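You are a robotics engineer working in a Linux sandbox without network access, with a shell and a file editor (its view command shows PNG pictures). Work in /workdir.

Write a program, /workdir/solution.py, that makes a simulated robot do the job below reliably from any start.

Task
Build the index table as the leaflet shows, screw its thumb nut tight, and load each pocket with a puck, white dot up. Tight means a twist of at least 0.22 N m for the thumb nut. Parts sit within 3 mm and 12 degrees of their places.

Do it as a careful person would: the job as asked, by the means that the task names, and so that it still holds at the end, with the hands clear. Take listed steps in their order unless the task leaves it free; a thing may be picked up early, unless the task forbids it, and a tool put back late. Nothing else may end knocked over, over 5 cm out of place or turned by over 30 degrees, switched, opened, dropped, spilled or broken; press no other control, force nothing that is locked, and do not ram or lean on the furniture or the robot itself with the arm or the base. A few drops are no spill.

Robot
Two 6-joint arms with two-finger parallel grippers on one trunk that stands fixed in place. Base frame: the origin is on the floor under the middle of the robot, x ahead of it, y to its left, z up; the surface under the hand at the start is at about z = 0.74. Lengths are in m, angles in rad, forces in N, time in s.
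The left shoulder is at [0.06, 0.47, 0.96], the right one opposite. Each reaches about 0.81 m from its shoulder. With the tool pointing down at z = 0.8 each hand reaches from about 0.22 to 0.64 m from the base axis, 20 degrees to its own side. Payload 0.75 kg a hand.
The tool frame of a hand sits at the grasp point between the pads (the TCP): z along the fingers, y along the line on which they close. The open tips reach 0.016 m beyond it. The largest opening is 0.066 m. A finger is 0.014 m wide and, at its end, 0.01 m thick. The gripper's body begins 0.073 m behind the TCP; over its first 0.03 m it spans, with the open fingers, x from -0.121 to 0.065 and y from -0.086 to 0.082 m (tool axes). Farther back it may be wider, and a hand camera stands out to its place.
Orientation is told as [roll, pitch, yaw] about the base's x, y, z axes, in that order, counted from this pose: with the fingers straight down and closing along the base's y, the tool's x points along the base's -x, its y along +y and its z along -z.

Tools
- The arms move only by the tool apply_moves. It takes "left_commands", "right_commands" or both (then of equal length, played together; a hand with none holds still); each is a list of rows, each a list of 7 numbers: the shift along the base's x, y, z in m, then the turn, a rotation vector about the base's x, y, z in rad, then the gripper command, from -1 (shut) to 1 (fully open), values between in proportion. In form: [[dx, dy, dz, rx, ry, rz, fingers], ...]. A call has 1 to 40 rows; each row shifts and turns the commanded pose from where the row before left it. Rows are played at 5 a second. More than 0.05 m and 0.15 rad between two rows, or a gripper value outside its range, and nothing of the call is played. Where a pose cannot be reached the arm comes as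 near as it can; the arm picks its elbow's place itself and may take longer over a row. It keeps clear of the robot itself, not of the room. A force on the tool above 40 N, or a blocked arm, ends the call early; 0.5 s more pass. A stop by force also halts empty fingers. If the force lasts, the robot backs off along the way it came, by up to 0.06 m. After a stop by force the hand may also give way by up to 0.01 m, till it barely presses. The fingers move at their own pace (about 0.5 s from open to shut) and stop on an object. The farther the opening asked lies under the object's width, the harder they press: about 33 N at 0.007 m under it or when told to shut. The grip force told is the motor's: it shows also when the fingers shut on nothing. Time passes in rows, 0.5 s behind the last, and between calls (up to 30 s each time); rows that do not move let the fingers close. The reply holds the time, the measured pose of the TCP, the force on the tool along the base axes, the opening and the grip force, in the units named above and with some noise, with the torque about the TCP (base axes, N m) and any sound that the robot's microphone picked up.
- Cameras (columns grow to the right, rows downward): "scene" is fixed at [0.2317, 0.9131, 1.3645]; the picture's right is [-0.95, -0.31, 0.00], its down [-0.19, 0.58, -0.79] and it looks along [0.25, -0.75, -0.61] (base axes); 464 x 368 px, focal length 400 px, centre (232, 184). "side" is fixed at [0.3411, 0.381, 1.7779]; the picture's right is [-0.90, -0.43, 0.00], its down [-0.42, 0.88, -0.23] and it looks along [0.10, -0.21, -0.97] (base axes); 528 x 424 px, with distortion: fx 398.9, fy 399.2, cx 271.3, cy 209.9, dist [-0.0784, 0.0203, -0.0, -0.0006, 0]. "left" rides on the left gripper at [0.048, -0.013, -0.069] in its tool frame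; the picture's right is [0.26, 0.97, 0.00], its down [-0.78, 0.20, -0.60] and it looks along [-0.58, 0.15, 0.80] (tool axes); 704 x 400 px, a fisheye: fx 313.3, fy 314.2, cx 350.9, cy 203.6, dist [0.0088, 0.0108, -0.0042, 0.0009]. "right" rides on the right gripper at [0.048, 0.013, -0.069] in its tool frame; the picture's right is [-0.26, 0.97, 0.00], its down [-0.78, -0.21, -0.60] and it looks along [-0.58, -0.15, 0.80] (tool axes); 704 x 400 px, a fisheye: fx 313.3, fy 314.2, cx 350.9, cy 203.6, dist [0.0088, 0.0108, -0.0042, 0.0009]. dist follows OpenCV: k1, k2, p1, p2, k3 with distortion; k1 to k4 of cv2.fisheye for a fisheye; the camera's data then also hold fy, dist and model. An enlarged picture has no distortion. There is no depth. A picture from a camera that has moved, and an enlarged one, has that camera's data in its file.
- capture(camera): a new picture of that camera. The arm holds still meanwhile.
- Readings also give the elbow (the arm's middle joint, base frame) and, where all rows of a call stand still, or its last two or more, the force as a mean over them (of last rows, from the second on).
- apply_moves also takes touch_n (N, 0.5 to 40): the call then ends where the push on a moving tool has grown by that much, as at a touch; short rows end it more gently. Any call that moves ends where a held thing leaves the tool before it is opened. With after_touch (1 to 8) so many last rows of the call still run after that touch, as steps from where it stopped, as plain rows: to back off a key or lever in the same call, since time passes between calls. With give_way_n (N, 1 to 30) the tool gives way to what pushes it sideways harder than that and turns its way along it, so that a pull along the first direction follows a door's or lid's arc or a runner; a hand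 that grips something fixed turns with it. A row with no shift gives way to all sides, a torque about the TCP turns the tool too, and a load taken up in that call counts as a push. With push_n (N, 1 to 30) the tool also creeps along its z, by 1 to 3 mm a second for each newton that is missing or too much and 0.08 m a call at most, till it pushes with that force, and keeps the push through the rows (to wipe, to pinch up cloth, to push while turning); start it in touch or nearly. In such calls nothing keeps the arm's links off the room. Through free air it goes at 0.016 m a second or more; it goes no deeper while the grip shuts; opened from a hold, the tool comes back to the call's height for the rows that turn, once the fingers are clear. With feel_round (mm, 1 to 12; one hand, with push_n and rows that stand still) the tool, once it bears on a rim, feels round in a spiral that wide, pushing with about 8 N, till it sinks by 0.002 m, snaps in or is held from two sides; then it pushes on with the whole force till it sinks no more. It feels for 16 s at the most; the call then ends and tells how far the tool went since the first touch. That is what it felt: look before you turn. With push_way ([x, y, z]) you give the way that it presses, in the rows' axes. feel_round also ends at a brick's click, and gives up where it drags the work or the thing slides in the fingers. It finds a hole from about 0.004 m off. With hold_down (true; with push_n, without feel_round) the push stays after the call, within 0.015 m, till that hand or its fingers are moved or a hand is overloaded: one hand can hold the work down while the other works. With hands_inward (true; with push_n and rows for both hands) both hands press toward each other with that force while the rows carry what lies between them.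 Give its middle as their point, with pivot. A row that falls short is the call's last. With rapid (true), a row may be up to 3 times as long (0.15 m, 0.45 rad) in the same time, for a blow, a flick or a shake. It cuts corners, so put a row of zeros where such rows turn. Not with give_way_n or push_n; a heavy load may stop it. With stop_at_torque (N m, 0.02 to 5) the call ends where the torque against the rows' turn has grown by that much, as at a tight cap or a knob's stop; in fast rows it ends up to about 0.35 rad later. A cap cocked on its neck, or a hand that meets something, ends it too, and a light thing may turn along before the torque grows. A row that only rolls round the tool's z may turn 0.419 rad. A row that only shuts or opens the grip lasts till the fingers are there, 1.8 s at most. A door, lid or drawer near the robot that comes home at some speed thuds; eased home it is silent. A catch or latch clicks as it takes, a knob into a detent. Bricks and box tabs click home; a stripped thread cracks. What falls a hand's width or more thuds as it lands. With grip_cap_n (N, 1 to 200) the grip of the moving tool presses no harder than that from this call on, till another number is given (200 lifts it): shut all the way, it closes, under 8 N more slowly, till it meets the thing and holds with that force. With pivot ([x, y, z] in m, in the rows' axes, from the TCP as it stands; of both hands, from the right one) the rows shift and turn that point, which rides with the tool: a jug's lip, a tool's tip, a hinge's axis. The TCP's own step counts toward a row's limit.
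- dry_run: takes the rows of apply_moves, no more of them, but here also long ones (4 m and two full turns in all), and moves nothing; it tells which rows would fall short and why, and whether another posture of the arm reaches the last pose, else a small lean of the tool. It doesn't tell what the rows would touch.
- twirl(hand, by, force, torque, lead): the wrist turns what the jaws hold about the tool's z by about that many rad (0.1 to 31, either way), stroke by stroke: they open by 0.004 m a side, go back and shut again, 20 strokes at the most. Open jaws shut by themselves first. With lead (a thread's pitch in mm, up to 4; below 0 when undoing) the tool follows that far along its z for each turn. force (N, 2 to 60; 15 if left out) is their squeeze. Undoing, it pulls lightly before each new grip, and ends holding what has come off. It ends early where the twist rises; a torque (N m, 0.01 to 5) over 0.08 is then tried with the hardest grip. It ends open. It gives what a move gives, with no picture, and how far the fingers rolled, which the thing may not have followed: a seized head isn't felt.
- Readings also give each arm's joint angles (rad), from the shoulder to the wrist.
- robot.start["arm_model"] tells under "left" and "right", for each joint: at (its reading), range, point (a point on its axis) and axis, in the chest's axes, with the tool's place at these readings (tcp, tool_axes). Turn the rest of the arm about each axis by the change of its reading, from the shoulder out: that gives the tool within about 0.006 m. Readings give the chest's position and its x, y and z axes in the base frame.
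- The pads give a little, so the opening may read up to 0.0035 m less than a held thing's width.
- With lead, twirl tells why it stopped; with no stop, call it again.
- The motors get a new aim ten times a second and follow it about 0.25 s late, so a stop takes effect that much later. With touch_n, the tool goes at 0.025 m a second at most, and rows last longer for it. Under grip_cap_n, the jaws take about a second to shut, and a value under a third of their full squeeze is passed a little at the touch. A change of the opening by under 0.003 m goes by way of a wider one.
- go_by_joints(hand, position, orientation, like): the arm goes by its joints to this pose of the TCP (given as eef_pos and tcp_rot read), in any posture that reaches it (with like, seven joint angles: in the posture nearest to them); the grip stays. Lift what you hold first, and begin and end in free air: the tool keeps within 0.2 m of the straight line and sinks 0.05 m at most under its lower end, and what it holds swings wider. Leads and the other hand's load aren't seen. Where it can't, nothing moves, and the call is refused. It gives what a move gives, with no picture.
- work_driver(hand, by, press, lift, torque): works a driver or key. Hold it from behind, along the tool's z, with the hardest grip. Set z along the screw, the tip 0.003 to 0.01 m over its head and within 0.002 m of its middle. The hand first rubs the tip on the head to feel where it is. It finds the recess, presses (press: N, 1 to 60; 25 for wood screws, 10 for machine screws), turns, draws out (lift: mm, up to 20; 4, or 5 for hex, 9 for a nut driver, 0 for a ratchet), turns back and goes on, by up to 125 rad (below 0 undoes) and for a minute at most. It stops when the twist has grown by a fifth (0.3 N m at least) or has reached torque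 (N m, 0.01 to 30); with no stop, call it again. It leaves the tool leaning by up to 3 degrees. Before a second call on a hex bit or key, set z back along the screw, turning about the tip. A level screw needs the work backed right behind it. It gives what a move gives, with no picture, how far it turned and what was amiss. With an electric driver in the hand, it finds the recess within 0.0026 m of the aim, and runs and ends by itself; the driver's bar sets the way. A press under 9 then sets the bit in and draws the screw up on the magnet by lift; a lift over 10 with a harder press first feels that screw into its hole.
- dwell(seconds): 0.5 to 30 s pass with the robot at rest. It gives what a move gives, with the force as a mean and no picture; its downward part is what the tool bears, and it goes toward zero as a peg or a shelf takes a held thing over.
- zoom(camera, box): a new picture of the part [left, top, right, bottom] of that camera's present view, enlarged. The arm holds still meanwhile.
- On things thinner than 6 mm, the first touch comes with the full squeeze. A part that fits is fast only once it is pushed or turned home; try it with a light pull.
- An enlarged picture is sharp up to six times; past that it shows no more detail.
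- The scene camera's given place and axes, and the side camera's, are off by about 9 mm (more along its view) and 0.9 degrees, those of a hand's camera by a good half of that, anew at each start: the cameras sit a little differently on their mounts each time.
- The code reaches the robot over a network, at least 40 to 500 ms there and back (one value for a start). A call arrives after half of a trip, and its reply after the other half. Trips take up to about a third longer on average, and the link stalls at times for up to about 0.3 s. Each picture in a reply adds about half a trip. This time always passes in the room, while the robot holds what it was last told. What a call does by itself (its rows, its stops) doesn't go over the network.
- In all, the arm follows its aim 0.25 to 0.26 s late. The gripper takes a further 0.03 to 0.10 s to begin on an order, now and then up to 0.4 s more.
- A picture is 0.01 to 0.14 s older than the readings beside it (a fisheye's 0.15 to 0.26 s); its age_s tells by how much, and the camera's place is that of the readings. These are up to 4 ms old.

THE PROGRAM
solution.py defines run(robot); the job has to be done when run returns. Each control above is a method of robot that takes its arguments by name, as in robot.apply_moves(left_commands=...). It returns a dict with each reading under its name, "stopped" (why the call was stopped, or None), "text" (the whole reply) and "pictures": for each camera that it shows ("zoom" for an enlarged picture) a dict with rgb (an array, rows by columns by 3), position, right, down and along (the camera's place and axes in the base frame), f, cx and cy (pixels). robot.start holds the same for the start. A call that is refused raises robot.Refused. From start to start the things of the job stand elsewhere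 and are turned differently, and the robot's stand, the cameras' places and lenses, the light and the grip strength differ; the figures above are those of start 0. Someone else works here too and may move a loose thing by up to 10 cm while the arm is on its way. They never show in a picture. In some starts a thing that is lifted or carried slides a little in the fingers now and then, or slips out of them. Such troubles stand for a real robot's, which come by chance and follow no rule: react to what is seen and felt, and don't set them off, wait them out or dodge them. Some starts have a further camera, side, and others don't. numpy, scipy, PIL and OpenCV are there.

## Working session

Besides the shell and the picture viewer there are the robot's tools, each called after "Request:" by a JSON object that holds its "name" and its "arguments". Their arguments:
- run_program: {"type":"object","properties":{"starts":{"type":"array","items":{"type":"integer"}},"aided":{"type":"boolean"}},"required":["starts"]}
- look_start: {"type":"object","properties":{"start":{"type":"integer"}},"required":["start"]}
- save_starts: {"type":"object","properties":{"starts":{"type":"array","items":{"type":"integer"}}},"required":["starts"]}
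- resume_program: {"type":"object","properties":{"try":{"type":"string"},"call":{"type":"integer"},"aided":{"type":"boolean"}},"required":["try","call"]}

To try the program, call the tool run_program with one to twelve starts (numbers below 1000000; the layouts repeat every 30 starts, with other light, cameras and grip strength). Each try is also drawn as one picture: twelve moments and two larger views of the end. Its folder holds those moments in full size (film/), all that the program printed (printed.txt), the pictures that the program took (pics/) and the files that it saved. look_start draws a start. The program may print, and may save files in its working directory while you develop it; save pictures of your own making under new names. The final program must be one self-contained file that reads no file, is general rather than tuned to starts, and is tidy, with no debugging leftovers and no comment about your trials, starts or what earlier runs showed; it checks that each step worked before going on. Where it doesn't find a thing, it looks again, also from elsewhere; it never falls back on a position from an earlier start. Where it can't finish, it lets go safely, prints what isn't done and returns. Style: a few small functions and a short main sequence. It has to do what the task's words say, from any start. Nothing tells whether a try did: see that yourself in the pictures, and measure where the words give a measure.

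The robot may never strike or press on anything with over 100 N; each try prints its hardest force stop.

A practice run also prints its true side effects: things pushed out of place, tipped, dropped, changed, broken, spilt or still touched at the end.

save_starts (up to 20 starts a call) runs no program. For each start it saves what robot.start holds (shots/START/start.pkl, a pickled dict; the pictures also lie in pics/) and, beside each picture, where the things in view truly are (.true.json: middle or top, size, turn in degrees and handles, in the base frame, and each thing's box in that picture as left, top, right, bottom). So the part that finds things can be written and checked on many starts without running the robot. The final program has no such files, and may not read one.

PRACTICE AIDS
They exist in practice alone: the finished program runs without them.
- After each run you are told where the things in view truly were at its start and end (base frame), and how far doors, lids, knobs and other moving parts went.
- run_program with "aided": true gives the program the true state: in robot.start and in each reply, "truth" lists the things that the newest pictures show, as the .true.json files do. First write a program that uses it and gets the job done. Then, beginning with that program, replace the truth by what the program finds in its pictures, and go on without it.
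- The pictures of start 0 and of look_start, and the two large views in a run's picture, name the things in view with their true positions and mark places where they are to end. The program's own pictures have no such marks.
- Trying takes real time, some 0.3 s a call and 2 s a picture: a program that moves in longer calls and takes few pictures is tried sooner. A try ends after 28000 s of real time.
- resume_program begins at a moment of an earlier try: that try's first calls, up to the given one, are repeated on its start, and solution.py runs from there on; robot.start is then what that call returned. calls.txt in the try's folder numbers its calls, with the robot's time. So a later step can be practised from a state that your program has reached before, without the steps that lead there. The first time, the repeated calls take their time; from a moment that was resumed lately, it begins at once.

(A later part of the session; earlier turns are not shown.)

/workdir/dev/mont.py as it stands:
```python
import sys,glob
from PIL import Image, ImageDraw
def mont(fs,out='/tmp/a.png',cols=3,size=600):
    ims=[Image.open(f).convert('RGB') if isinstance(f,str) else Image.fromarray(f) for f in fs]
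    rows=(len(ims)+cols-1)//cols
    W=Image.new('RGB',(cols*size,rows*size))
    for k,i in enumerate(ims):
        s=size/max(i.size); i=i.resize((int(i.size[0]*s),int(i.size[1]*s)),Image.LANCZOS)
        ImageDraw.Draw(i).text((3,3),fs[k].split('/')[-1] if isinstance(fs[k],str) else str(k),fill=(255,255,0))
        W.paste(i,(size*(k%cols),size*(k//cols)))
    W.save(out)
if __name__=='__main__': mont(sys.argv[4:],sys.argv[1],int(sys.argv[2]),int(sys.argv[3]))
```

```bash
cd /workdir; cat src/j_grips.py src/k_handling.py src/z_main.py
```

```text
# ---------------------------------------------------------------- choosing grips

GRIP_POINT = np.array([0.003, 0, 0.011])
LEANS = (-0.3, -0.15, 0, 0.1, 0.2, 0.3, 0.4, 0.5, 0.6, 0.7, 0.8, 0.9, 1.0)
AZIMUTHS = np.arange(36) * TURN / 36
PLAY = 0.012
LIFT = 0.035
RELAY_COST = 3.0
SHORTEST_STROKE = 10


@dataclass
class Seat:
    """Where a part goes. Gates are the heights over it at which the part has to find its way in."""
    frame: np.ndarray
    gates: tuple = (0.0,)
    drop: float = 0.0    # the fingers cannot follow the part over this last stretch


@dataclass
class Leg:
    """One way of moving a thing: the tool's frame on the thing, and where the thing ends."""
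    cost: float
    arm: Arm
    hand: np.ndarray
    seat: Seat


def hand_on(kind, azimuth, lean):
    """The tool's frame in the frame of a part that it grips."""
    tool = facing(azimuth, lean) @ pose(-GRIP_POINT)
    return raised(tool, kind.tips - apply(tool, FINGER[:2])[:, 2].min())


def hover(tool, share=1.0):
    """A pose back from a grip, from which the part is seen."""
    return raised(tool @ pose(-0.03 * share * UP), 0.025 * share)


def grip_costs(arms, kind, frame, points, rise=LIFT):
    """How awkward it is to hold a part at a frame and to lift it from there, by arm, lean and azimuth."""
    points = points[length(points[:, :2] - frame[:2, 3]) < 0.27]
    costs = np.full((len(arms), len(LEANS), len(AZIMUTHS)), np.inf)
    for (n, lean), (k, azimuth) in itertools.product(enumerate(LEANS), enumerate(AZIMUTHS)):
        tool = frame @ hand_on(kind, azimuth, lean)
        able = [a for a, arm in enumerate(arms) if arm.reaches(tool) and arm.reaches(raised(tool, rise), 0.594)]
        room = hand_clearance(tool, kind.width + PLAY, points) if able else 0
        for other in (hover(tool, 0.4), hover(tool), raised(tool, rise / 2)) if room > 0 else ():
            room = min(room, hand_clearance(other, kind.width + PLAY, points))
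        off_flats = abs(wrap(azimuth, TURN / 4)) if kind is SPINDLE else 0
        for a in able if room > 0 and off_flats < 0.55 else ():
            q, stretch = backward(arms[a].shoulder, tool), length(wrist_of(tool) - arms[a].shoulder)
            costs[a, n, k] = (1.5 * abs(lean) + 0.1 * abs(q[5]) + 0.2 * abs(q[3]) + 20 * off_flats
                              + 2 * max(1 - room / 0.012, 0) ** 2 + 8 * max(stretch - 0.56, 0))
    return costs


def symmetries(kind):
    """The turns, in azimuth steps, after which a part fits its seat as well."""
    return range(0, len(AZIMUTHS), round(kind.period / AZIMUTHS[1]) or 1)


def best_leg(arms, kind, pick, place, seat, turns):
    total = np.stack([pick + np.roll(place, -turn, axis=2) for turn in turns])
    t, a, n, k = np.unravel_index(total.argmin(), total.shape)
    turned = Seat(seat.frame @ spin(AZIMUTHS[turns[t]]), seat.gates, seat.drop)
    return Leg(total.min(), arms[a], hand_on(kind, AZIMUTHS[k], LEANS[n]), turned)


def free_places(cell, thing, points):
    """Clear places on the table: some that both arms reach, and some near the thing."""
    grid = table_points(cell, 0.015)
    grid = grid[grid[:, 0] > 0.28]
    room = KDTree(points[:, :2]).query(grid[:, :2])[0] - thing.kind.radius
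    usable = (room > 0.02) & (length(grid[:, :2] - cell.base[:2, 3]) > 0.18)
    grid, crowding = grid[usable], 3 * np.maximum(0.05 - room[usable], 0)
    spans = np.array([length(grid[:, :2] - arm.shoulder[:2]) for arm in cell.arms])
    near = length(grid[:, :2] - thing.frame[:2, 3]) + 3 * np.maximum(spans.min(0) - 0.54, 0)
    places = []
    for score in (spans.max(0) + crowding, spans.max(0) + crowding, spans.max(0) + crowding, near + crowding):
        fresh = [k for k in np.argsort(score) if all(length(grid[k] - place) > 0.04 for place in places)]
        places += [grid[k] for k in fresh[:1]]
    return [pose(place) for place in places]


def plan_move(cell, thing, seat):
    """The first leg of the handiest way to the seat: straight there, or to a free place for a new grip."""
    arms, kind, points = cell.arms, thing.kind, cell.obstacles(thing)
    pick = grip_costs(arms, kind, thing.frame, points)
    place = grip_costs(arms, kind, raised(seat.frame, seat.drop), points, seat.gates[0] + 0.012)
    if kind is NUT:
        place = np.max([np.roll(place, k, axis=2) for k in range(SHORTEST_STROKE + 1)], 0)
    best = best_leg(arms, kind, pick, place, seat, symmetries(kind))
    least = best.cost
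    for frame in free_places(cell, thing, points) if least > RELAY_COST + 1 else ():
        between = grip_costs(arms, kind, frame, points)
        for turn in range(len(AZIMUTHS)):
            first = best_leg(arms, kind, pick, between, Seat(frame), [turn])
            second = best_leg(arms, kind, np.roll(between, -turn, axis=2), place, seat, symmetries(kind))
            if first.cost + second.cost + RELAY_COST < least:
                best, least = first, first.cost + second.cost + RELAY_COST
    note('plan', kind.name, best.arm.side, 'cost', round(best.cost, 2), round(least, 2), 'lean', round(np.pi - tilt_of(best.hand), 2), best.seat.frame[:3, 3])
    return best if np.isfinite(least) else None


def plan_aside(cell, thing):
    """The handiest leg to any free place."""
    arms, kind, points = cell.arms, thing.kind, cell.obstacles(thing)
    pick = grip_costs(arms, kind, thing.frame, points)
    legs = [best_leg(arms, kind, pick, grip_costs(arms, kind, frame, points), Seat(frame), range(len(AZIMUTHS)))
            for frame in free_places(cell, thing, points)]
    return min((leg for leg in legs if np.isfinite(leg.cost)), key=lambda leg: leg.cost, default=None)


# ---------------------------------------------------------------- picking and placing

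FORCE_STEP, MOST_FORCE = 1.5, 6.0
# Sideways offsets that are tried, one after the other, where a part does not find its way in.
RETRY_OFFSETS = [(0, 0), (0, 0), (0.0013, 0), (-0.0013, 0), (0, 0.0013), (0, -0.0013)]


def zoom_on(arm, kind, frame, margin=0.014):
    return arm.zoom(apply(frame, kind.height / 2 * UP), max(kind.radius, kind.height / 2) + margin)


def measure(arm, kind, frame, heights=(0,)):
    """The frame of a part that should be near the given one, or None."""
    view = zoom_on(arm, kind, frame)
    guesses = [raised(frame, z) @ spin(yaw) for z in heights for yaw in ((-0.1, 0, 0.1) if kind.period else (0,))]
    found, match = fit_part(view, kind, guesses, 0.015, [0.01, 0.01, 0.004, 0.04, 0.04, 0.2])
    note('measure', kind.name, round(match, 2), difference(found, frame) * 1e3)
    return found if match > FAIR_MATCH else None


def holding(arm, kind):
    return arm.opening == 0 and abs(arm.gap - kind.width) < 0.0045


def measure_held(cell, arm):
    """Measures how the held thing sits between the fingers, where it can slide and swing but not move across."""
    kind, hold = cell.held.kind, cell.hold
    if not holding(arm, kind):
        raise Trouble(f'the {kind.name} is not in the hand')
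    view = zoom_on(arm, kind, arm.tool() @ hold)
    level = pose(hold[:3, 3] * [1, 0, 1], pitch(np.arctan2(hold[0, 2], hold[2, 2])))
    camera, prior = inverse(level) @ arm.mount, spin(yaw_of(inverse(level) @ hold))
    pivot = (kind.tips + 0.004) * UP
    yaws = np.arange(-0.5, 0.6, 0.125) if kind is SPINDLE else (-0.07, 0, 0.07) if kind.period else (0,)
    guesses = [pose(pivot + z * UP) @ pitch(tilt) @ pose(-pivot) @ prior @ spin(yaw)
               for z in (-0.006, -0.003, 0, 0.003) for tilt in (-0.2, -0.1, 0, 0.1, 0.2) for yaw in yaws]
    starts = [prior] + [camera @ frame for frame in slide(view, kind.shape, [inverse(camera) @ g for g in guesses], 0.008)[:3]]
    spread = [0.004, 0.0004, 0.004, 0.015, 0.15, 0.2]
    fits = [refine([(view, camera)], kind.shape, start, prior, spread, (10, 6, 4, 3, 2, 1.5), pivot=pivot) for start in starts]
    frame, match, _ = max(fits, key=lambda fit: fit[1])
    note('held', kind.name, [round(fit[1], 2) for fit in fits], difference(frame, prior) * 1e3, 'gap', arm.gap)
    if match < 0.4:
        raise Trouble(f'the {kind.name} is not seen in the hand')
    cell.hold = level @ frame


def approach(cell, arm, thing, hand):
    """Hovers over a thing and measures it; tells whether it stands as was thought."""
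    cell.use(arm)
    cell.go(arm, hover(thing.frame @ hand))
    arm.grip(thing.kind.width + PLAY)
    found = measure(arm, thing.kind, thing.frame, (-0.004, 0, 0.004))
    if found is None:
        raise Trouble(f'the {thing.kind.name} is no longer where it was')
    shift, thing.frame = difference(found, thing.frame), found
    if tilt_of(found) < 0.025:
        thing.frame = upright(*found[:3, 3], yaw_of(found))
    return length(shift[:3]) < 0.007 and length(shift[3:]) < 0.12


def pick_up(cell, arm, thing, hand):
    kind, tool = thing.kind, thing.frame @ hand
    arm.move(hover(tool, 0.4), pace=0.015)
    arm.settle(hover(tool, 0.4), across=0.0015, height=0.003)
    arm.move(tool, pace=0.006)
    error = arm.settle(tool, across=0.001, height=0.0009)
    note('pick', kind.name, error * 1e3)
    if length(error[:3]) > 0.004:
        raise Trouble(f'the hand does not get down to the {kind.name}')
    arm.grip(0)
    if not holding(arm, kind):
        raise Trouble(f'the {kind.name} was not gripped')
    cell.held, cell.hold, thing.fitted = thing, inverse(arm.tool()) @ thing.frame, False
    arm.move(raised(arm.tool(), LIFT), pace=0.01, touching=True)
    measure_held(cell, arm)


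def aligned(frame, kind, like):
    """The frame, turned by one of the part's symmetries to be most like another."""
    turn = yaw_of(inverse(frame) @ like)
    return frame @ spin(turn - wrap(turn, kind.period) if kind.period else turn)


def sink(cell, arm, goal):
    """Lowers the held thing onto a goal in short steps, pressing and wriggling where it is held up; returns what is left."""
    force, left = 0.0, (arm.tool() @ cell.hold)[2, 3] - goal[2, 3]
    while left > 0.0002 and force <= (MOST_FORCE if left > 0.0015 else FORCE_STEP):
        wriggle = 0.03 * np.cos(np.pi * force / FORCE_STEP) * (force > FORCE_STEP) * (cell.held.kind.period > 0)
        arm.press(raised(goal, max(left - 0.004, -0.0015)) @ spin(wriggle) @ inverse(cell.hold), force)
        before, left = left, (arm.tool() @ cell.hold)[2, 3] - goal[2, 3]
        note('  sink', force, difference(arm.tool() @ cell.hold, goal) * 1e3, arm.reply[arm.side + '_contact_force'])
        force = force + FORCE_STEP if left > before - 0.0007 else max(force - FORCE_STEP, 0)
    arm.relax()
    if left > 0.0015:
        measure_held(cell, arm)
    return (arm.tool() @ cell.hold)[2, 3] - goal[2, 3]


def pass_gate(cell, arm, goal, gate, free):
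    """Takes the held thing through a gate; before the first tight one it is in free air and can be set exactly."""
    kind = cell.held.kind
    for offset in RETRY_OFFSETS:
        over = pose((*offset, gate + 0.005)) @ goal
        arm.move(over @ inverse(cell.hold), pace=0.006, touching=not free)
        if free:
            measure_held(cell, arm)
            error = arm.settle(over @ inverse(cell.hold), cell.hold[:3, 3], height=0.002)
            note('settled', error * 1e3)
        if sink(cell, arm, pose((*offset, max(gate - 0.006, 0))) @ goal) < 0.002:
            return
    raise Trouble(f'the {kind.name} does not go in')


def let_go(cell, arm):
    thing, cell.held = cell.held, None
    thing.frame = arm.tool() @ cell.hold
    arm.grip(thing.kind.width + PLAY)
    arm.move(raised(arm.tool(), 0.02), pace=0.008, touching=True)
    arm.move(arm.lifted(hover(arm.tool(), 0.7), 0), pace=0.015)


def lower(cell, arm, leg):
    """Carries the held thing over its seat and lowers it; returns the seat's frame as the thing is turned."""
    kind, seat = cell.held.kind, leg.seat
    goal = aligned(seat.frame, kind, seat.frame @ leg.hand @ cell.hold)
    tool = raised(goal, seat.gates[0] + 0.012) @ inverse(cell.hold)
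    if not arm.reaches(tool, 0.6):
        raise Trouble(f'the {kind.name} has turned in the hand')
    cell.go(arm, tool)
    end = raised(goal, seat.drop)
    for k, gate in enumerate(seat.gates):
        pass_gate(cell, arm, end, gate - seat.drop, free=k < 2)
    if seat.gates[-1] - seat.drop > 0.006:
        if seat.gates[-1] > 0.015:
            arm.move(raised(end, 0.005) @ inverse(cell.hold), pace=0.006, touching=True)
        if sink(cell, arm, end) > 0.003:
            raise Trouble(f'the {kind.name} does not go down')
    return goal


def put_down(cell, arm, leg):
    """Seats the held thing, lets go and measures where it is."""
    thing = cell.held
    goal = lower(cell, arm, leg)
    let_go(cell, arm)
    found = measure(arm, thing.kind, goal, (0, 0.004, 0.008))
    if found is None:
        raise Trouble(f'the {thing.kind.name} is not seen where it was put')
    thing.frame = found


def sits(thing, seat):
    error = difference(thing.frame, aligned(seat.frame, thing.kind, thing.frame))
    return length(error[:2]) < 0.0025 and abs(error[2]) < 0.002 and length(error[3:5]) < 0.07 and abs(error[5]) < 0.1


def recover(cell, thing, leg):
    """After a mishap: puts back what the hand still holds, or else frees the hand and looks for the thing."""
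    arm, kind = leg.arm, thing.kind
    if cell.held and holding(arm, kind):
        socketed = kind is SPINDLE and thing.frame[2, 3] > TABLE + 0.004
        try:
            return put_down(cell, arm, Leg(0, arm, leg.hand, Seat(thing.frame, (0.024 * socketed,))))
        except Trouble as trouble:
            print(trouble)
    cell.held = None
    cell.things.remove(thing)
    near = arm.tool()[:3, 3]
    arm.grip(kind.width + PLAY)
    arm.move(arm.lifted(arm.tool(), max(near[2] + 0.02, TABLE + 0.1)), pace=0.015, touching=True)
    if length(near[:2] - leg.seat.frame[:2, 3]) < 0.04:
        heights = np.arange(0, leg.seat.gates[0] + 0.005, 0.005)
        found = measure(cell.look_at(apply(leg.seat.frame, heights[-1] / 2 * UP), 0.11), kind, leg.seat.frame, heights)
        if found is not None:
            return cell.things.append(Thing(kind, found))
    survey(cell, near)


def move_thing(cell, thing, leg):
    """Tries one leg. Afterwards the hand is empty, and the thing's frame is where it was last seen."""
    try:
        if approach(cell, leg.arm, thing, leg.hand):
            pick_up(cell, leg.arm, thing, leg.hand)
            put_down(cell, leg.arm, leg)
    except Trouble as trouble:
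        print(trouble)
        recover(cell, thing, leg)


# ---------------------------------------------------------------- the job

# For each part in the leaflet's order: its place along the base's x, its height and turn, and its gates' heights.
STACK = [(BEARING, 0, 0.030, 0, [0.037]), (SPINDLE, 0, 0.017, TURN / 8, [0.041]), (CRANK, 0.05, 0.040, 0, [0.065]),
         (CROSS, 0, 0.045, TURN / 8, [0.128, 0.1085, 0.054]), (SLEEVE, 0, 0.067, 0, [0.128, 0.1085]),
         (DISC, 0, 0.083, TURN / 8, [0.128, 0.1085]), (WASHER, 0, 0.111, 0, [0.128])]


def stack_seats(base):
    return [(kind, Seat(base @ upright(x, 0, z, yaw), tuple(np.subtract(gates, z)), 0.003 * (kind is BEARING)))
            for kind, x, z, yaw, gates in STACK]


def find(cell, kind, seat):
    """The loose part of a kind that is nearest to its seat."""
    for turn in (0, 0.3, -0.3):
        if not cell.all(kind, False):
            survey(cell, turn=turn)
    if not cell.all(kind, False):
        raise Trouble(f'no {kind.name} was found')
    return min(cell.all(kind, False), key=lambda thing: apart(thing.frame, seat.frame))


def fit(cell, kind, seat):
    for _ in range(9):
        thing = find(cell, kind, seat)
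        if sits(thing, seat):
            thing.fitted = True
            return
        leg = plan_move(cell, thing, seat)
        if leg is None:
            raise Trouble(f'no grip for the {kind.name}')
        move_thing(cell, thing, leg)
    raise Trouble(f'the {kind.name} is not fitted')
```

```bash
cd /workdir; cat src/f_finding.py src/g_calib.py src/i_survey.py
```

```text
# ---------------------------------------------------------------- finding things

HUES = dict(red=(5, 22), yellow=(45, 18), green=(130, 40), blue=(205, 30))
CELL = 0.0015


def balanced(view):
    """The picture in shares of the table's own colour."""
    rgb = cv2.GaussianBlur(view.rgb.astype(np.float32), (0, 0), 0.7) + 1
    grey = rgb[(view.free > 0) & (np.ptp(rgb, axis=2) < 0.3 * rgb.max(2)) & (rgb.max(2) > 85)]
    return rgb / (np.median(grey, 0) if len(grey) > 500 else np.float32(170))


def shows(colours, name):
    """How clearly balanced colours are the named one, from 0 to 1."""
    hue, saturation, value = np.moveaxis(cv2.cvtColor(colours.astype(np.float32), cv2.COLOR_RGB2HSV), -1, 0)
    if name == 'black':
        return np.clip((0.72 - value) / 0.2, 0, 1) * np.clip((0.55 - saturation) / 0.15, 0, 1)
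    if name == 'grey':
        return np.clip((0.93 - value) / 0.15, 0, 1) * (value > 0.4) * (saturation < 0.2)
    middle, width = HUES[name]
    return (abs(wrap(hue - middle, 360)) < width) * np.clip((saturation - 0.1) / 0.2, 0, 1) * (value > 0.25)


class Plan:
    """A view laid flat on a level plane over the table, within bounds (x0, x1, y0, y1)."""

    def __init__(self, view, bounds, height=0.012):
        grid = np.meshgrid(np.arange(*bounds[:2], CELL), np.arange(*bounds[2:], CELL), [TABLE + height], indexing='ij')
        self.points, camera = np.concatenate(grid, 2), view.camera()
        pixels = view.project(apply(inverse(camera), self.points))
        self.colours = view.sample(balanced(view), pixels)
        steep = unit(camera[:3, 3] - self.points)[..., 2] > 0.55
        self.known = (view.sample(cv2.erode(view.free, np.ones((5, 5))), pixels) * steep).astype(np.float32)

    def blobs(self, colour, inside, around):
        """How much more the colour shows within one mask than within another, at every point."""
        strength = (shows(self.colours, colour) * self.known).astype(np.float32)
        sums = [[cv2.filter2D(image, -1, (mask / mask.sum()).astype(np.float32), borderType=cv2.BORDER_CONSTANT)
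                 for image in (strength, self.known)] for mask in (inside, around)]
        (within, known), (outside, known_outside) = sums
        return (within / (known + 0.01) - 1.7 * outside / (known_outside + 0.01)) * (known > 0.65) * (known_outside > 0.45)

    def peaks(self, score, least, spacing=0.03):
        tops = (score == cv2.dilate(score, np.ones((int(spacing / CELL) | 1,) * 2))) & (score > least)
        return sorted(zip(score[tops], self.points[tops]), key=lambda peak: -peak[0])

    def spots(self, colour, radius, least):
        reach = np.arange(-int(radius / CELL) - 9, int(radius / CELL) + 10) * CELL
        distance = np.hypot(*np.meshgrid(reach, reach))
        return self.peaks(self.blobs(colour, distance < radius, abs(distance - radius - 0.009) < 0.004), least, 1.7 * radius)

    def boards(self):
        """Scores and likely middles of the peg board; the best first."""
        reach = np.arange(-80, 81) * CELL
        points, found = np.stack(np.meshgrid(reach, reach, [0], indexing='ij'), -1)[:, :, 0], []
        for yaw in np.radians(np.arange(-180, 0, 7.5)):
            beyond = (abs(apply(spin(-yaw), points)[..., :2]) - (0.1, 0.035)).max(2)
            found += self.peaks(self.blobs('grey', beyond < 0, abs(beyond - 0.01) < 0.006), 0.2, 0.1)[:1]
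        return sorted(found, key=lambda board: -board[0])


def colour_match(view, kind, frame):
    """The share of the part's face that has the right colour; only a puck has a white middle."""
    if kind.colour is None:
        return 1.0
    inner, outer, z = kind.face
    colours, seen = balanced(view), inverse(view.camera()) @ frame
    face = view.project(apply(seen, np.vstack([ring(r, z)[:, :3] for r in np.linspace(inner, outer, 3)])))[None]
    free = view.sample(view.free, face) > 0
    share = shows(view.sample(colours, face), kind.colour)[free].mean() if free.any() else 0
    if kind.colour == 'black':
        dot = view.sample(colours, view.project(apply(seen, ring(0.007, z)[:, :3]))[None])
        share *= (np.mean(dot.mean(2) > 0.8) > 0.6) == (kind is PUCK)
    return share


def share_in_sight(view, kind, frame):
    """The share of the part's edges that neither the fingers nor the picture's border hide."""
    seen = inverse(view.camera()) @ frame
    return len(view.outline(kind.shape, seen)[0]) / len(kind.shape.seen_from(inverse(seen)[:3, 3]))


def fit_part(view, kind, guesses, reach, spread):
    """The best (frame, match) for a part near the guesses."""
    camera, fits = view.camera(), [(guesses[0], 0)]
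    for frame in slide(view, kind.shape, [inverse(camera) @ guess for guess in guesses], reach)[:3]:
        frame = camera @ frame
        prior = min(guesses, key=lambda guess: length(difference(guess, frame)[2:] * [10, 1, 1, 1]))
        sight = frame[:3, 3] - camera[:3, 3]
        frame = pose(frame[:3, 3] + sight * (prior[2, 3] - frame[2, 3]) / min(sight[2], -0.02), prior)
        frame, match, _ = refine([(view, camera)], kind.shape, frame, frame, spread)
        doubt = min(1, colour_match(view, kind, frame) / 0.4) * min(1, share_in_sight(view, kind, frame) / 0.7)
        fits.append((frame, match * doubt))
    return max(fits, key=lambda fit: fit[1])


def identify(view, kinds, point):
    """Which of the kinds stands near the point, and how: (kind, frame, match)."""
    fits = []
    for kind in kinds:
        yaws = np.arange(0, kind.period or 0.1, 0.13)
        guesses = [upright(*point[:2], TABLE + z, yaw) for yaw in yaws for z in (0, 0.014)]
        fits.append((kind, *fit_part(view, kind, guesses, 0.02, [0.01, 0.01, 0.006, 0.01, 0.01, 0.2])))
    return max(fits, key=lambda fit: fit[2])


def fit_tilted(view, kind, frame):
    """The best (frame, match) for a part that may lean on something."""
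    swings = [apply(spin(angle), [tilt, 0, 0]) for tilt in (0.2, 0.45) for angle in np.arange(8) * TURN / 8]
    level = upright(*frame[:2, 3], TABLE + 0.005, yaw_of(frame))
    guesses = [nudged(level, np.r_[0, 0, 0, swing]) @ spin(yaw) for swing in [np.zeros(3), *swings]
               for yaw in ((-0.1, 0, 0.1) if kind.period else (0,))]
    return fit_part(view, kind, guesses, 0.012, [0.01, 0.01, 0.008, 0.15, 0.15, 0.2])


# ---------------------------------------------------------------- calibration

# Distance, outward and sideways lean, and turn of the hand for the views of the base.
CALIBRATION_VIEWS = [(0.24, 0, 0, 0), (0.2, 0.1, 0.3, 0.5), (0.2, 0.1, -0.3, -0.5), (0.16, 0.55, 0, 0),
                     (0.17, 0, 0, 1.2), (0.13, 0, 0, 0), (0.17, 0, 0, -1.2), (0.32, 0.3, 0, 0),
                     (0.22, 0.3, 0.35, -0.4), (0.22, 0.3, -0.35, 0.4), (0.26, 0, 0, 0.8), (0.26, 0, 0, -0.8)]


def best_fit(view, shape, guesses, reach, spread, tries=4, masked=True):
    """The best fit (frame in the camera's frame, match, information) from several guesses."""
    fits = [refine([(view, np.eye(4))], shape, frame, frame, spread, masked=masked)
            for frame in slide(view, shape, guesses, reach)[:tries]]
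    return max(fits, key=lambda fit: fit[1], default=(guesses[0], 0, np.zeros((6, 6))))


def whitener(information, floor):
    return np.linalg.cholesky(np.linalg.inv(np.linalg.inv(information + np.eye(6)) + np.diag(np.square(floor)))).T


def see_fingers(view):
    """The tool's frame as the camera sees it, from the edges of the open fingers."""
    given = inverse(view.arm.given_mount)
    guesses = [pose(given[:3, 3] * scale, given) for scale in np.arange(0.88, 1.13, 0.02)]
    shape, spread = finger_shape(view.gap), [0.01] * 3 + [0.006] * 3
    fits = [refine([(view, np.eye(4))], shape, frame, pose(frame[:3, 3], given), spread, (10, 6, 4, 3, 2, 1.5), False)
            for frame in slide(view, shape, guesses, 0.014)[:6]]
    return max(fits, key=lambda fit: fit[1])


def see_base(view, base, reach):
    """The base's frame as the camera sees it, if it is within reach of where it is thought to be."""
    guess = inverse(view.camera()) @ base
    spans = np.linspace(-1, 1, 5) * min(reach / 0.03, 1)
    guesses = [pose(guess[:3, 3] * (1 + 0.08 * a), guess @ spin(0.1 * b)) for a in spans for b in spans]
    spread = [0.02] * 3 + [0.06] * 3
    frame, match, _ = best_fit(view, BASE, guesses, reach, spread)
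    frame, marks_match, information = refine([(view, np.eye(4))], MARKS, frame, frame, spread, (3, 2, 1.5, 1))
    return frame, min(match, marks_match), information


def adjust(arms, base, sightings):
    """Fits joint offsets, camera mounts and the base's place to (view, frame, information, is_base) sightings."""
    weights = [whitener(information, [2e-4, 2e-4, 4e-4] + [0.002 if is_base else 0.02] * 3)
               for _, _, information, is_base in sightings]
    spread = np.tile([0.02] * 3 + [0.04] * 3 + [0.005] * 3 + [0.007] * 3, len(arms))

    def errors(x):
        for arm, part in zip(arms, x[3:].reshape(-1, 12)):
            arm.offsets, arm.mount = part[:6], nudged(arm.given_mount, part[6:])
        place = upright(x[0], x[1], TABLE, x[2])
        seen = [inverse(view.camera()) @ place if is_base else inverse(view.arm.mount) for view, _, _, is_base in sightings]
        return np.concatenate([x[3:] / spread] + [weight @ difference(frame, sighting[1])
                                                  for weight, frame, sighting in zip(weights, seen, sightings)])

    start = np.concatenate([base[:2, 3], [yaw_of(base)]]
                           + [np.r_[arm.offsets, difference(arm.mount, arm.given_mount)] for arm in arms])
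    x = least_squares(errors, start, loss='soft_l1', f_scale=2.5, x_scale=1e-3, max_nfev=25).x
    misfits = length(errors(x)[len(spread):].reshape(-1, 6))
    return upright(x[0], x[1], TABLE, x[2]), misfits


def spot_base(cell):
    """Finds the base roughly by its blue housing, and returns the first sighting of it."""
    arm = cell.arms[0]
    for y, x in itertools.product((0.17, 0.32, 0.02), (0.5, 0.42, 0.58)):
        arm.move(arm.view_pose((x, y, TABLE), 0.3))
        for _, point in Plan(arm.capture(), (0.3, 0.75, -0.2, 0.5), 0.03).spots('blue', 0.024, 0.3)[:3]:
            view = arm.zoom(point, 0.14)
            frame, match, information = see_base(view, upright(*point[:2], TABLE, -TURN / 4), 0.03)
            if match > 0.55:
                found = view.camera() @ frame
                return upright(*found[:2, 3], TABLE, yaw_of(found)), (view, frame, information, True)
    raise Trouble('the base was not found')


def calibrate(cell):
    """Measures each camera against its fingers, then each arm's joint offsets by looking at the base."""
    sightings = []
    for arm in cell.arms:
        cell.use(arm)
        for y in (0.25, 0.1, 0.35):
            arm.move(arm.view_pose((0.42, y * arm.sign - 0.05 * (arm.sign < 0), TABLE), 0.27))
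            view = arm.zoom(apply(arm.tool(), 0.005 * UP), 0.06, with_fingers=True)
            frame, match, information = see_fingers(view)
            if match > 0.8:
                break
        arm.mount = inverse(frame)
        sightings.append((view, frame, information, False))
        if cell.base is None:
            cell.base, sighting = spot_base(cell)
            sightings.append(sighting)
        seen = 0
        for distance, outward, sideways, turn in CALIBRATION_VIEWS:
            middle = apply(cell.base, (0.015, 0, 0.012))
            if seen >= 8 or not cell.look_from(arm, arm.view_pose(middle, distance, (outward, sideways), turn)):
                continue
            view = arm.zoom(middle, 0.115 if seen > 1 else 0.14)
            frame, match, information = see_base(view, cell.base, 0.012 if seen > 2 else 0.035)
            if match > 0.5:
                seen += 1
                sightings.append((view, frame, information, True))
                cell.base, _ = adjust(cell.arms, cell.base, sightings)
        if seen < 4:
            raise Trouble(f'the {arm.side} arm could not be calibrated')
    for k, (view, _, _, is_base) in enumerate(sightings):
        if is_base:
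            guess = inverse(view.camera()) @ cell.base
            frame, _, information = refine([(view, np.eye(4))], MARKS, guess, guess, [0.01] * 3 + [0.02] * 3, (3, 2, 1.5, 1))
            sightings[k] = (view, frame, information, True)
    cell.base, misfits = adjust(cell.arms, cell.base, sightings)
    note('calibrated', misfits.round(1))



# ---------------------------------------------------------------- surveying

# Colour, radius and least strength of the spots by which the kinds are found.
SPOTS = [('red', 0.08, 0.4, [DISC]), ('green', 0.026, 0.25, [CRANK]), ('yellow', 0.026, 0.15, [CROSS]),
         ('blue', 0.017, 0.15, [WASHER]), ('red', 0.015, 0.08, [BEARING]), ('black', 0.018, 0.2, [PUCK, NUT, SLEEVE])]
SURE_MATCH, FAIR_MATCH = 0.72, 0.55


def missing(cell):
    return [kind for kind in KINDS if len(cell.all(kind)) < kind.count]


def wanted(cell, kinds, point):
    """Whether a spot may be a missing part, rather than the leaflet, the housing or a known part of that colour."""
    x, y, _ = apply(inverse(cell.base), point)
    if abs(x) < 0.26 and y > 0.205 or WASHER in kinds and np.hypot(x, y) < 0.035:
        return False
    known = any(thing.kind in kinds and length(thing.frame[:2, 3] - point[:2]) < thing.kind.radius + 0.008
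                for thing in cell.things)
    return not known and bool(set(kinds) & set(missing(cell)))


def inspect(cell, arm, kinds, point, least):
    """Enlarges a spot and adds the part that is there; returns how well it matches."""
    if kinds == [SPINDLE]:
        return inspect_board(cell, arm, point, least)
    view = arm.zoom(point, max(kind.radius for kind in kinds) + 0.022)
    kind, frame, match = identify(view, kinds, point)
    if 0.2 < match < SURE_MATCH:
        tilted, tilted_match = fit_tilted(view, kind, frame)
        if tilted_match > match + 0.1:
            frame, match = tilted, tilted_match - 0.05
    note('inspect', kind.name, round(match, 2), frame[:3, 3], round(tilt_of(frame), 2))
    if match > least and wanted(cell, [kind], frame[:3, 3]):
        cell.things.append(Thing(kind, frame))
    return match


def inspect_board(cell, arm, point, least):
    """Measures the peg board whose middle is near a point, and adds the spindle in its socket."""
    view = arm.zoom(point + 0.02 * UP, 0.17)
    guesses = [upright(*point[:2], TABLE, yaw) @ pose((0.0675, 0, 0)) for yaw in np.arange(0, TURN, 0.06)]
    frame, match = fit_part(view, BOARD, guesses, 0.025, [0.02, 0.02, 0.001, 0.003, 0.003, 0.1])
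    note('board', round(match, 2), frame[:3, 3], yaw_of(frame))
    if match > least - 0.1:
        cell.board = upright(*frame[:2, 3], TABLE, yaw_of(frame))
        cell.things.append(Thing(SPINDLE, raised(cell.board, SOCKET_FLOOR)))
    return match


def scan(cell, arm, bounds, doubts):
    """Takes a picture and inspects its spots; those that stay in doubt are listed as (match, kinds, point)."""
    plan = Plan(arm.capture(), bounds)
    groups = [(kinds, plan.spots(colour, radius, least)) for colour, radius, least, kinds in SPOTS]
    for kinds, spots in groups + ([([SPINDLE], plan.boards()[:1])] if SPINDLE in missing(cell) else []):
        failures = 0
        for strength, point in spots:
            tried = sum(others == kinds and length(point - place) < 0.015 for _, others, place in doubts)
            if wanted(cell, kinds, point):
                match = inspect(cell, arm, kinds, point, SURE_MATCH) if tried < 2 and failures < 2 else 0.3 * strength
                failures += tried < 2 and match < SURE_MATCH
                doubts.append((match, kinds, point))


def lookouts(cell, area, turn):
    """A few (arm, tool pose) pairs from which the points of an area are seen."""
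    options, unseen, points = [], np.ones(len(area), bool), cell.obstacles()
    for arm in cell.arms:
        view = View(arm, arm.lens)
        clear = cv2.erode(view.beside_fingers(OPEN), np.ones((45, 45)), borderValue=0)
        for reach, bearing, sway in itertools.product((0.3, 0.4, 0.5, 0.58), np.arange(-1.2, 0.9, 0.2), (-0.6, 0, 0.6)):
            point = np.r_[arm.shoulder[:2], TABLE] + apply(spin(bearing * arm.sign), (reach, 0, 0))
            tool = arm.view_pose(point, 0.27, turn=turn + sway) if point[0] > 0.25 else None
            if tool is not None and hand_clearance(tool, OPEN, points) > 0.02:
                camera = tool @ arm.mount
                seen = view.sample(clear, view.project(apply(inverse(camera), area))[None])[0] > 0
                options.append((arm, tool, seen & (unit(camera[:3, 3] - area)[:, 2] > 0.7)))
    chosen = []
    while True:
        arm, tool, seen = max(options, key=lambda option: (option[2] & unseen).sum())
        if (seen & unseen).sum() < 3:
            return sorted(chosen, key=lambda lookout: lookout[0] is not cell.working)
        chosen.append((arm, tool))
        unseen &= ~seen


def table_points(cell, step):
    """Points on the part of the table where things stand."""
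    return sheet((*(cell.base[:2, 3] - (0.23, 0.54)), TABLE), (0.46, 0, 0), (0, 1.0, 0), step)


def survey(cell, near=None, turn=0.0):
    """Looks for the missing parts, round a point or all over the table; then looks closely at doubtful spots."""
    area, doubts, visited = table_points(cell, 0.025), [], []
    bounds = (area[0, 0] - 0.06, area[-1, 0] + 0.05, area[0, 1] - 0.06, area[-1, 1] + 0.06)
    if near is not None:
        area = area[length(area[:, :2] - near[:2]) < 0.14]
    for arm, tool in lookouts(cell, area, turn):
        if missing(cell) and cell.look_from(arm, tool):
            scan(cell, arm, bounds, doubts)
    for _, kinds, point in sorted(doubts, key=lambda doubt: -doubt[0]):
        if wanted(cell, kinds, point) and len(visited) < 8 and all(length(point - other) > 0.015 for other in visited):
            visited.append(point)
            inspect(cell, cell.look_at(point, 0.2 if SPINDLE in kinds else 0.12, turn), kinds, point, FAIR_MATCH)
```

```bash
cd /workdir; cat dev/hook.py dev/off.py dev/last.sh dev/sub.py dev/plantest.py; ls; ls runs* 2>/dev/null | head -40
```

```text
"""development wrapper: logs calls and views, keeps checkpoints"""
import glob, pickle, sys, time, os, io, contextlib, traceback
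def note(*a): print('[%d]'%CALLS[0],*a,flush=True)
for f in sorted(glob.glob('/workdir/src/[a-z]_*.py')): exec(compile(open(f).read(),f,'exec'))
np.set_printoptions(precision=1,suppress=True,linewidth=170,formatter={'float':lambda v:('%.4f'%v if 0<abs(v)<1 and FINE[0] else '%.1f'%v)})
FINE=[True]
def _fmt(a):
    if isinstance(a,np.ndarray) and a.dtype.kind=='f' and a.ndim==1:
        return '['+' '.join(('%.1f' if len(a)==6 else '%.4f')%v for v in a)+']'
    if isinstance(a,list) and a and isinstance(a[0],float): return '['+' '.join('%.2f'%v for v in a)+']'
    return a
def note(*a): print('[%d]'%CALLS[0],*map(_fmt,a),flush=True)
LOG=[]; REPLIES=[]; CALLS=[0]; CKPT={}; CELL_=[None]; T0=time.time()
class Spy:
    def __init__(s,robot): s.r=robot; s.start=robot.start; s.Refused=robot.Refused; s.time=0
    def __getattr__(s,name):
        f=getattr(s.r,name)
        def call(**k):
            r=f(**k); CALLS[0]+=1; s.time=r.get('time_s',s.time); s.last=r
            if r.get('stopped') or 'sound' in r or any(w in r.get('text','') for w in ('thud','click','crack')): note('!!',r.get('stopped'),r.get('sound'),[l for l in r.get('text','').split('\n') if any(w in l for w in ('thud','click','crack','sound'))])
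            if 'left_finger_gap' in r: REPLIES.append((CALLS[0],name,{a:b for a,b in r.items() if a not in('pictures','text','truth')},{a:b for a,b in k.items()}))
            if 'truth' in r: s.truth=r['truth']
            return r
        return call
_picture=Arm.picture
def picture(self,take,**o):
    n=CALLS[0]; v=_picture(self,take,**o)
    RETAKES[0]+=CALLS[0]-n-1
    v.call=CALLS[0]; c=CELL_[0]
    LOG.append(dict(call=CALLS[0],side=self.side,gap=self.gap,offsets=self.offsets.copy(),mount=self.mount.copy(),who=[sys._getframe(k).f_code.co_name for k in (2,3,4)],tag=TAG[0],lens={k:x for k,x in v.lens.items() if k!='rgb'},png=cv2.imencode('.jpg',v.rgb,[cv2.IMWRITE_JPEG_QUALITY,97])[1],
        held=c and c.held and c.held.kind.name,hold=c and c.hold,things=c and [(t.kind.name,t.frame,t.fitted) for t in c.things]))
    return v
TAG=['']; RETAKES=[0]
Arm.picture=picture
def state(cell):
    return dict(calls=CALLS[0],base=cell.base,board=cell.board,things=[(t.kind.name,t.frame,t.fitted) for t in cell.things],
        working=cell.working and cell.arms.index(cell.working),held=cell.held and cell.things.index(cell.held),hold=cell.hold,
        arms=[{k:v for k,v in a.__dict__.items() if k not in('robot','reply')} for a in cell.arms],cal=[(a.offsets,a.mount) for a in cell.arms])
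def checkpoint(cell,name):
    CKPT[CALLS[0]]=pickle.loads(pickle.dumps(state(cell))); note('== checkpoint',name,'real %.0f s'%(time.time()-T0),'sim %.0f s'%cell.arms[0].robot.time)
def restore(robot,run,call):
    s=pickle.load(open(sorted(glob.glob(f'/workdir/runs/{run}*'))[-1]+'/ckpt.pkl','rb'))[call]
    cell=Cell.__new__(Cell); KN={k.name:k for k in KINDS}; cell.arms=[]
    for d in s['arms']:
        a=Arm.__new__(Arm); a.__dict__.update(d); a.robot=robot; cell.arms.append(a)
    cell.base,cell.board,cell.hold=s['base'],s['board'],s['hold']; cell.things=[Thing(KN[n],f,x) for n,f,x in s['things']]
    cell.working=None if s['working'] is None else cell.arms[s['working']]; cell.held=None if s['held'] is None else cell.things[s['held']]
    CALLS[0]=call; return cell
def session(robot,body,resume=None):
    robot=Spy(robot); cell=restore(robot,*resume) if resume else Cell(robot); CELL_[0]=cell
    with open('notes.txt','w') as f, contextlib.redirect_stdout(f):
        try: body(cell)
        except Exception: print(traceback.format_exc())
        finally:
            checkpoint(cell,'end'); pickle.dump((LOG,state(cell)),open('log.pkl','wb')); pickle.dump(REPLIES,open('replies.pkl','wb')); pickle.dump(CKPT,open('ckpt.pkl','wb'))
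"""offline helpers on top of the sources"""
import sys, glob, pickle, os, time
sys.path.insert(0,'/workdir/dev')
note=print
for f in sorted(glob.glob('/workdir/src/[a-z]_*.py')): exec(compile(open(f).read(),f,'exec'))
from mont import mont
np.set_printoptions(precision=4,suppress=True,linewidth=170)
def overlay(view,shape,frame_cam,im=None,col=(255,255,0),masked=True):
    im=view.rgb.copy() if im is None else im
    _,px,n=view.outline(shape,frame_cam,masked)
    for u in px: cv2.circle(im,tuple((u*16).astype(int)),24,col,-1,cv2.LINE_AA,4)
    return im
class FakeArm:
    def __init__(s,side):
        g=1 if side=='left' else -1; s.side=side; s.sign=g
        s.shoulder=np.array([.06,.47*g,.96]); s.offsets=np.zeros(6); s.gap=.066
        s.given_mount=pose([.0477,-.0122*g,-.0698],Rotation.from_matrix([[.2562*g,-.7765,-.5755],[.9666,.206*g,.1525*g],[-.001,-.5955,.8034]]).as_matrix()); s.mount=s.given_mount.copy()
def entry_view(e,arm=None,**k):
    if arm is None: arm=FakeArm(e['side']); arm.offsets,arm.mount=e['offsets'],e['mount']
    arm.gap=e['gap']; v=View(arm,dict(e['lens'],rgb=cv2.imdecode(e['png'],1)),**k); v.tag=e['tag']; v.call=e['call']; v.who=e['who']; return v
def load(run):
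    d=sorted(glob.glob(f'/workdir/runs/{run}*'))[-1]; return pickle.load(open(d+'/log.pkl','rb'))
#!/bin/bash
# print the notes.txt of the newest run(s)
n=$(ls /workdir/runs | cut -d_ -f1 | sort -n | tail -1)
for d in /workdir/runs/${n}_*; do echo "== $d"; cat $d/notes.txt; done
def sub(f,a,b):
    f='/workdir/src/'+f if '/' not in f else f
    s=open(f).read(); assert s.count(a)==1,(f,a,s.count(a)); open(f,'w').write(s.replace(a,b))
exec(open('/workdir/dev/off.py').read())
L=pickle.load(open('/workdir/dev/layouts.pkl','rb'))
class R: start=pickle.load(open('/workdir/shots/9/start.pkl','rb'))
KN={k.name:k for k in KINDS}
SEATS = {BEARING: (0, 0.030, 0, (0.037,), 0.003), SPINDLE: (0, 0.017, TURN / 8, (0.041,), 0), CRANK: (0.05, 0.040, 0, (0.065,), 0),
 CROSS: (0, 0.045, TURN / 8, (0.128, 0.1085, 0.054), 0), SLEEVE: (0, 0.067, 0, (0.128, 0.1085), 0), DISC: (0, 0.083, TURN / 8, (0.128, 0.1085), 0),
 WASHER: (0, 0.111, 0, (0.128,), 0), NUT: (0, 0.127, 0, (0.128,), 0)}
note=lambda *a: None
for n in map(int,sys.argv[1:]):
    l=L[n]; cell=Cell(R); cell.base=upright(*l['base'],TABLE,-np.pi/2); t=time.time()
    for th in l['things']:
        c=th['centre']; yaw=np.radians(th['yaw'])
        if th['name']=='peg board': cell.board=upright(c[0],c[1],TABLE,yaw)@pose((.0675,0,0))
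        elif th['name'] in KN:
            k=KN[th['name']]; f=upright(c[0],c[1],c[2]-k.height/2,yaw)
            if k is CRANK: f=f@pose((-.0085,0,0))
            cell.things.append(Thing(k,f))
    out=[]
    steps=[(k,Seat(cell.base@upright(x,0,z,yaw),tuple(g-z for g in gates),drop)) for k,(x,z,yaw,gates,drop) in SEATS.items()]
    steps+=[(PUCK,Seat(cell.base@spin(k*TURN/4)@pose((.0557,0,.089)),(.006,))) for k in range(4)]
    for k,seat in steps:
        th=cell.all(k,False)[0]; s=k.name.split()[-1]+':'
        for _ in range(3):
            leg=plan_move(cell,th,seat)
            if leg is None: s+='NONE'; break
            s+=' %s%.1f(%.1f)'%(leg.arm.side[0],np.pi-tilt_of(leg.hand),leg.cost); th.frame=leg.seat.frame
            if apart(th.frame,seat.frame)<1e-4: break
        th.frame=seat.frame; th.fitted=True; out.append(s)
    print(n,'; '.join(out),round(time.time()-t),flush=True)
dev
pics
runs
shots
solution.py
src
start0
001_start0
003_start0
004_start0
005_start0
006_start0
006_start30
007_start1
007_start7
008_start2
008_start9
009_start2
010_start2
011_start9
012_start6
013_start6
014_start6
015_start6
016_start6
```

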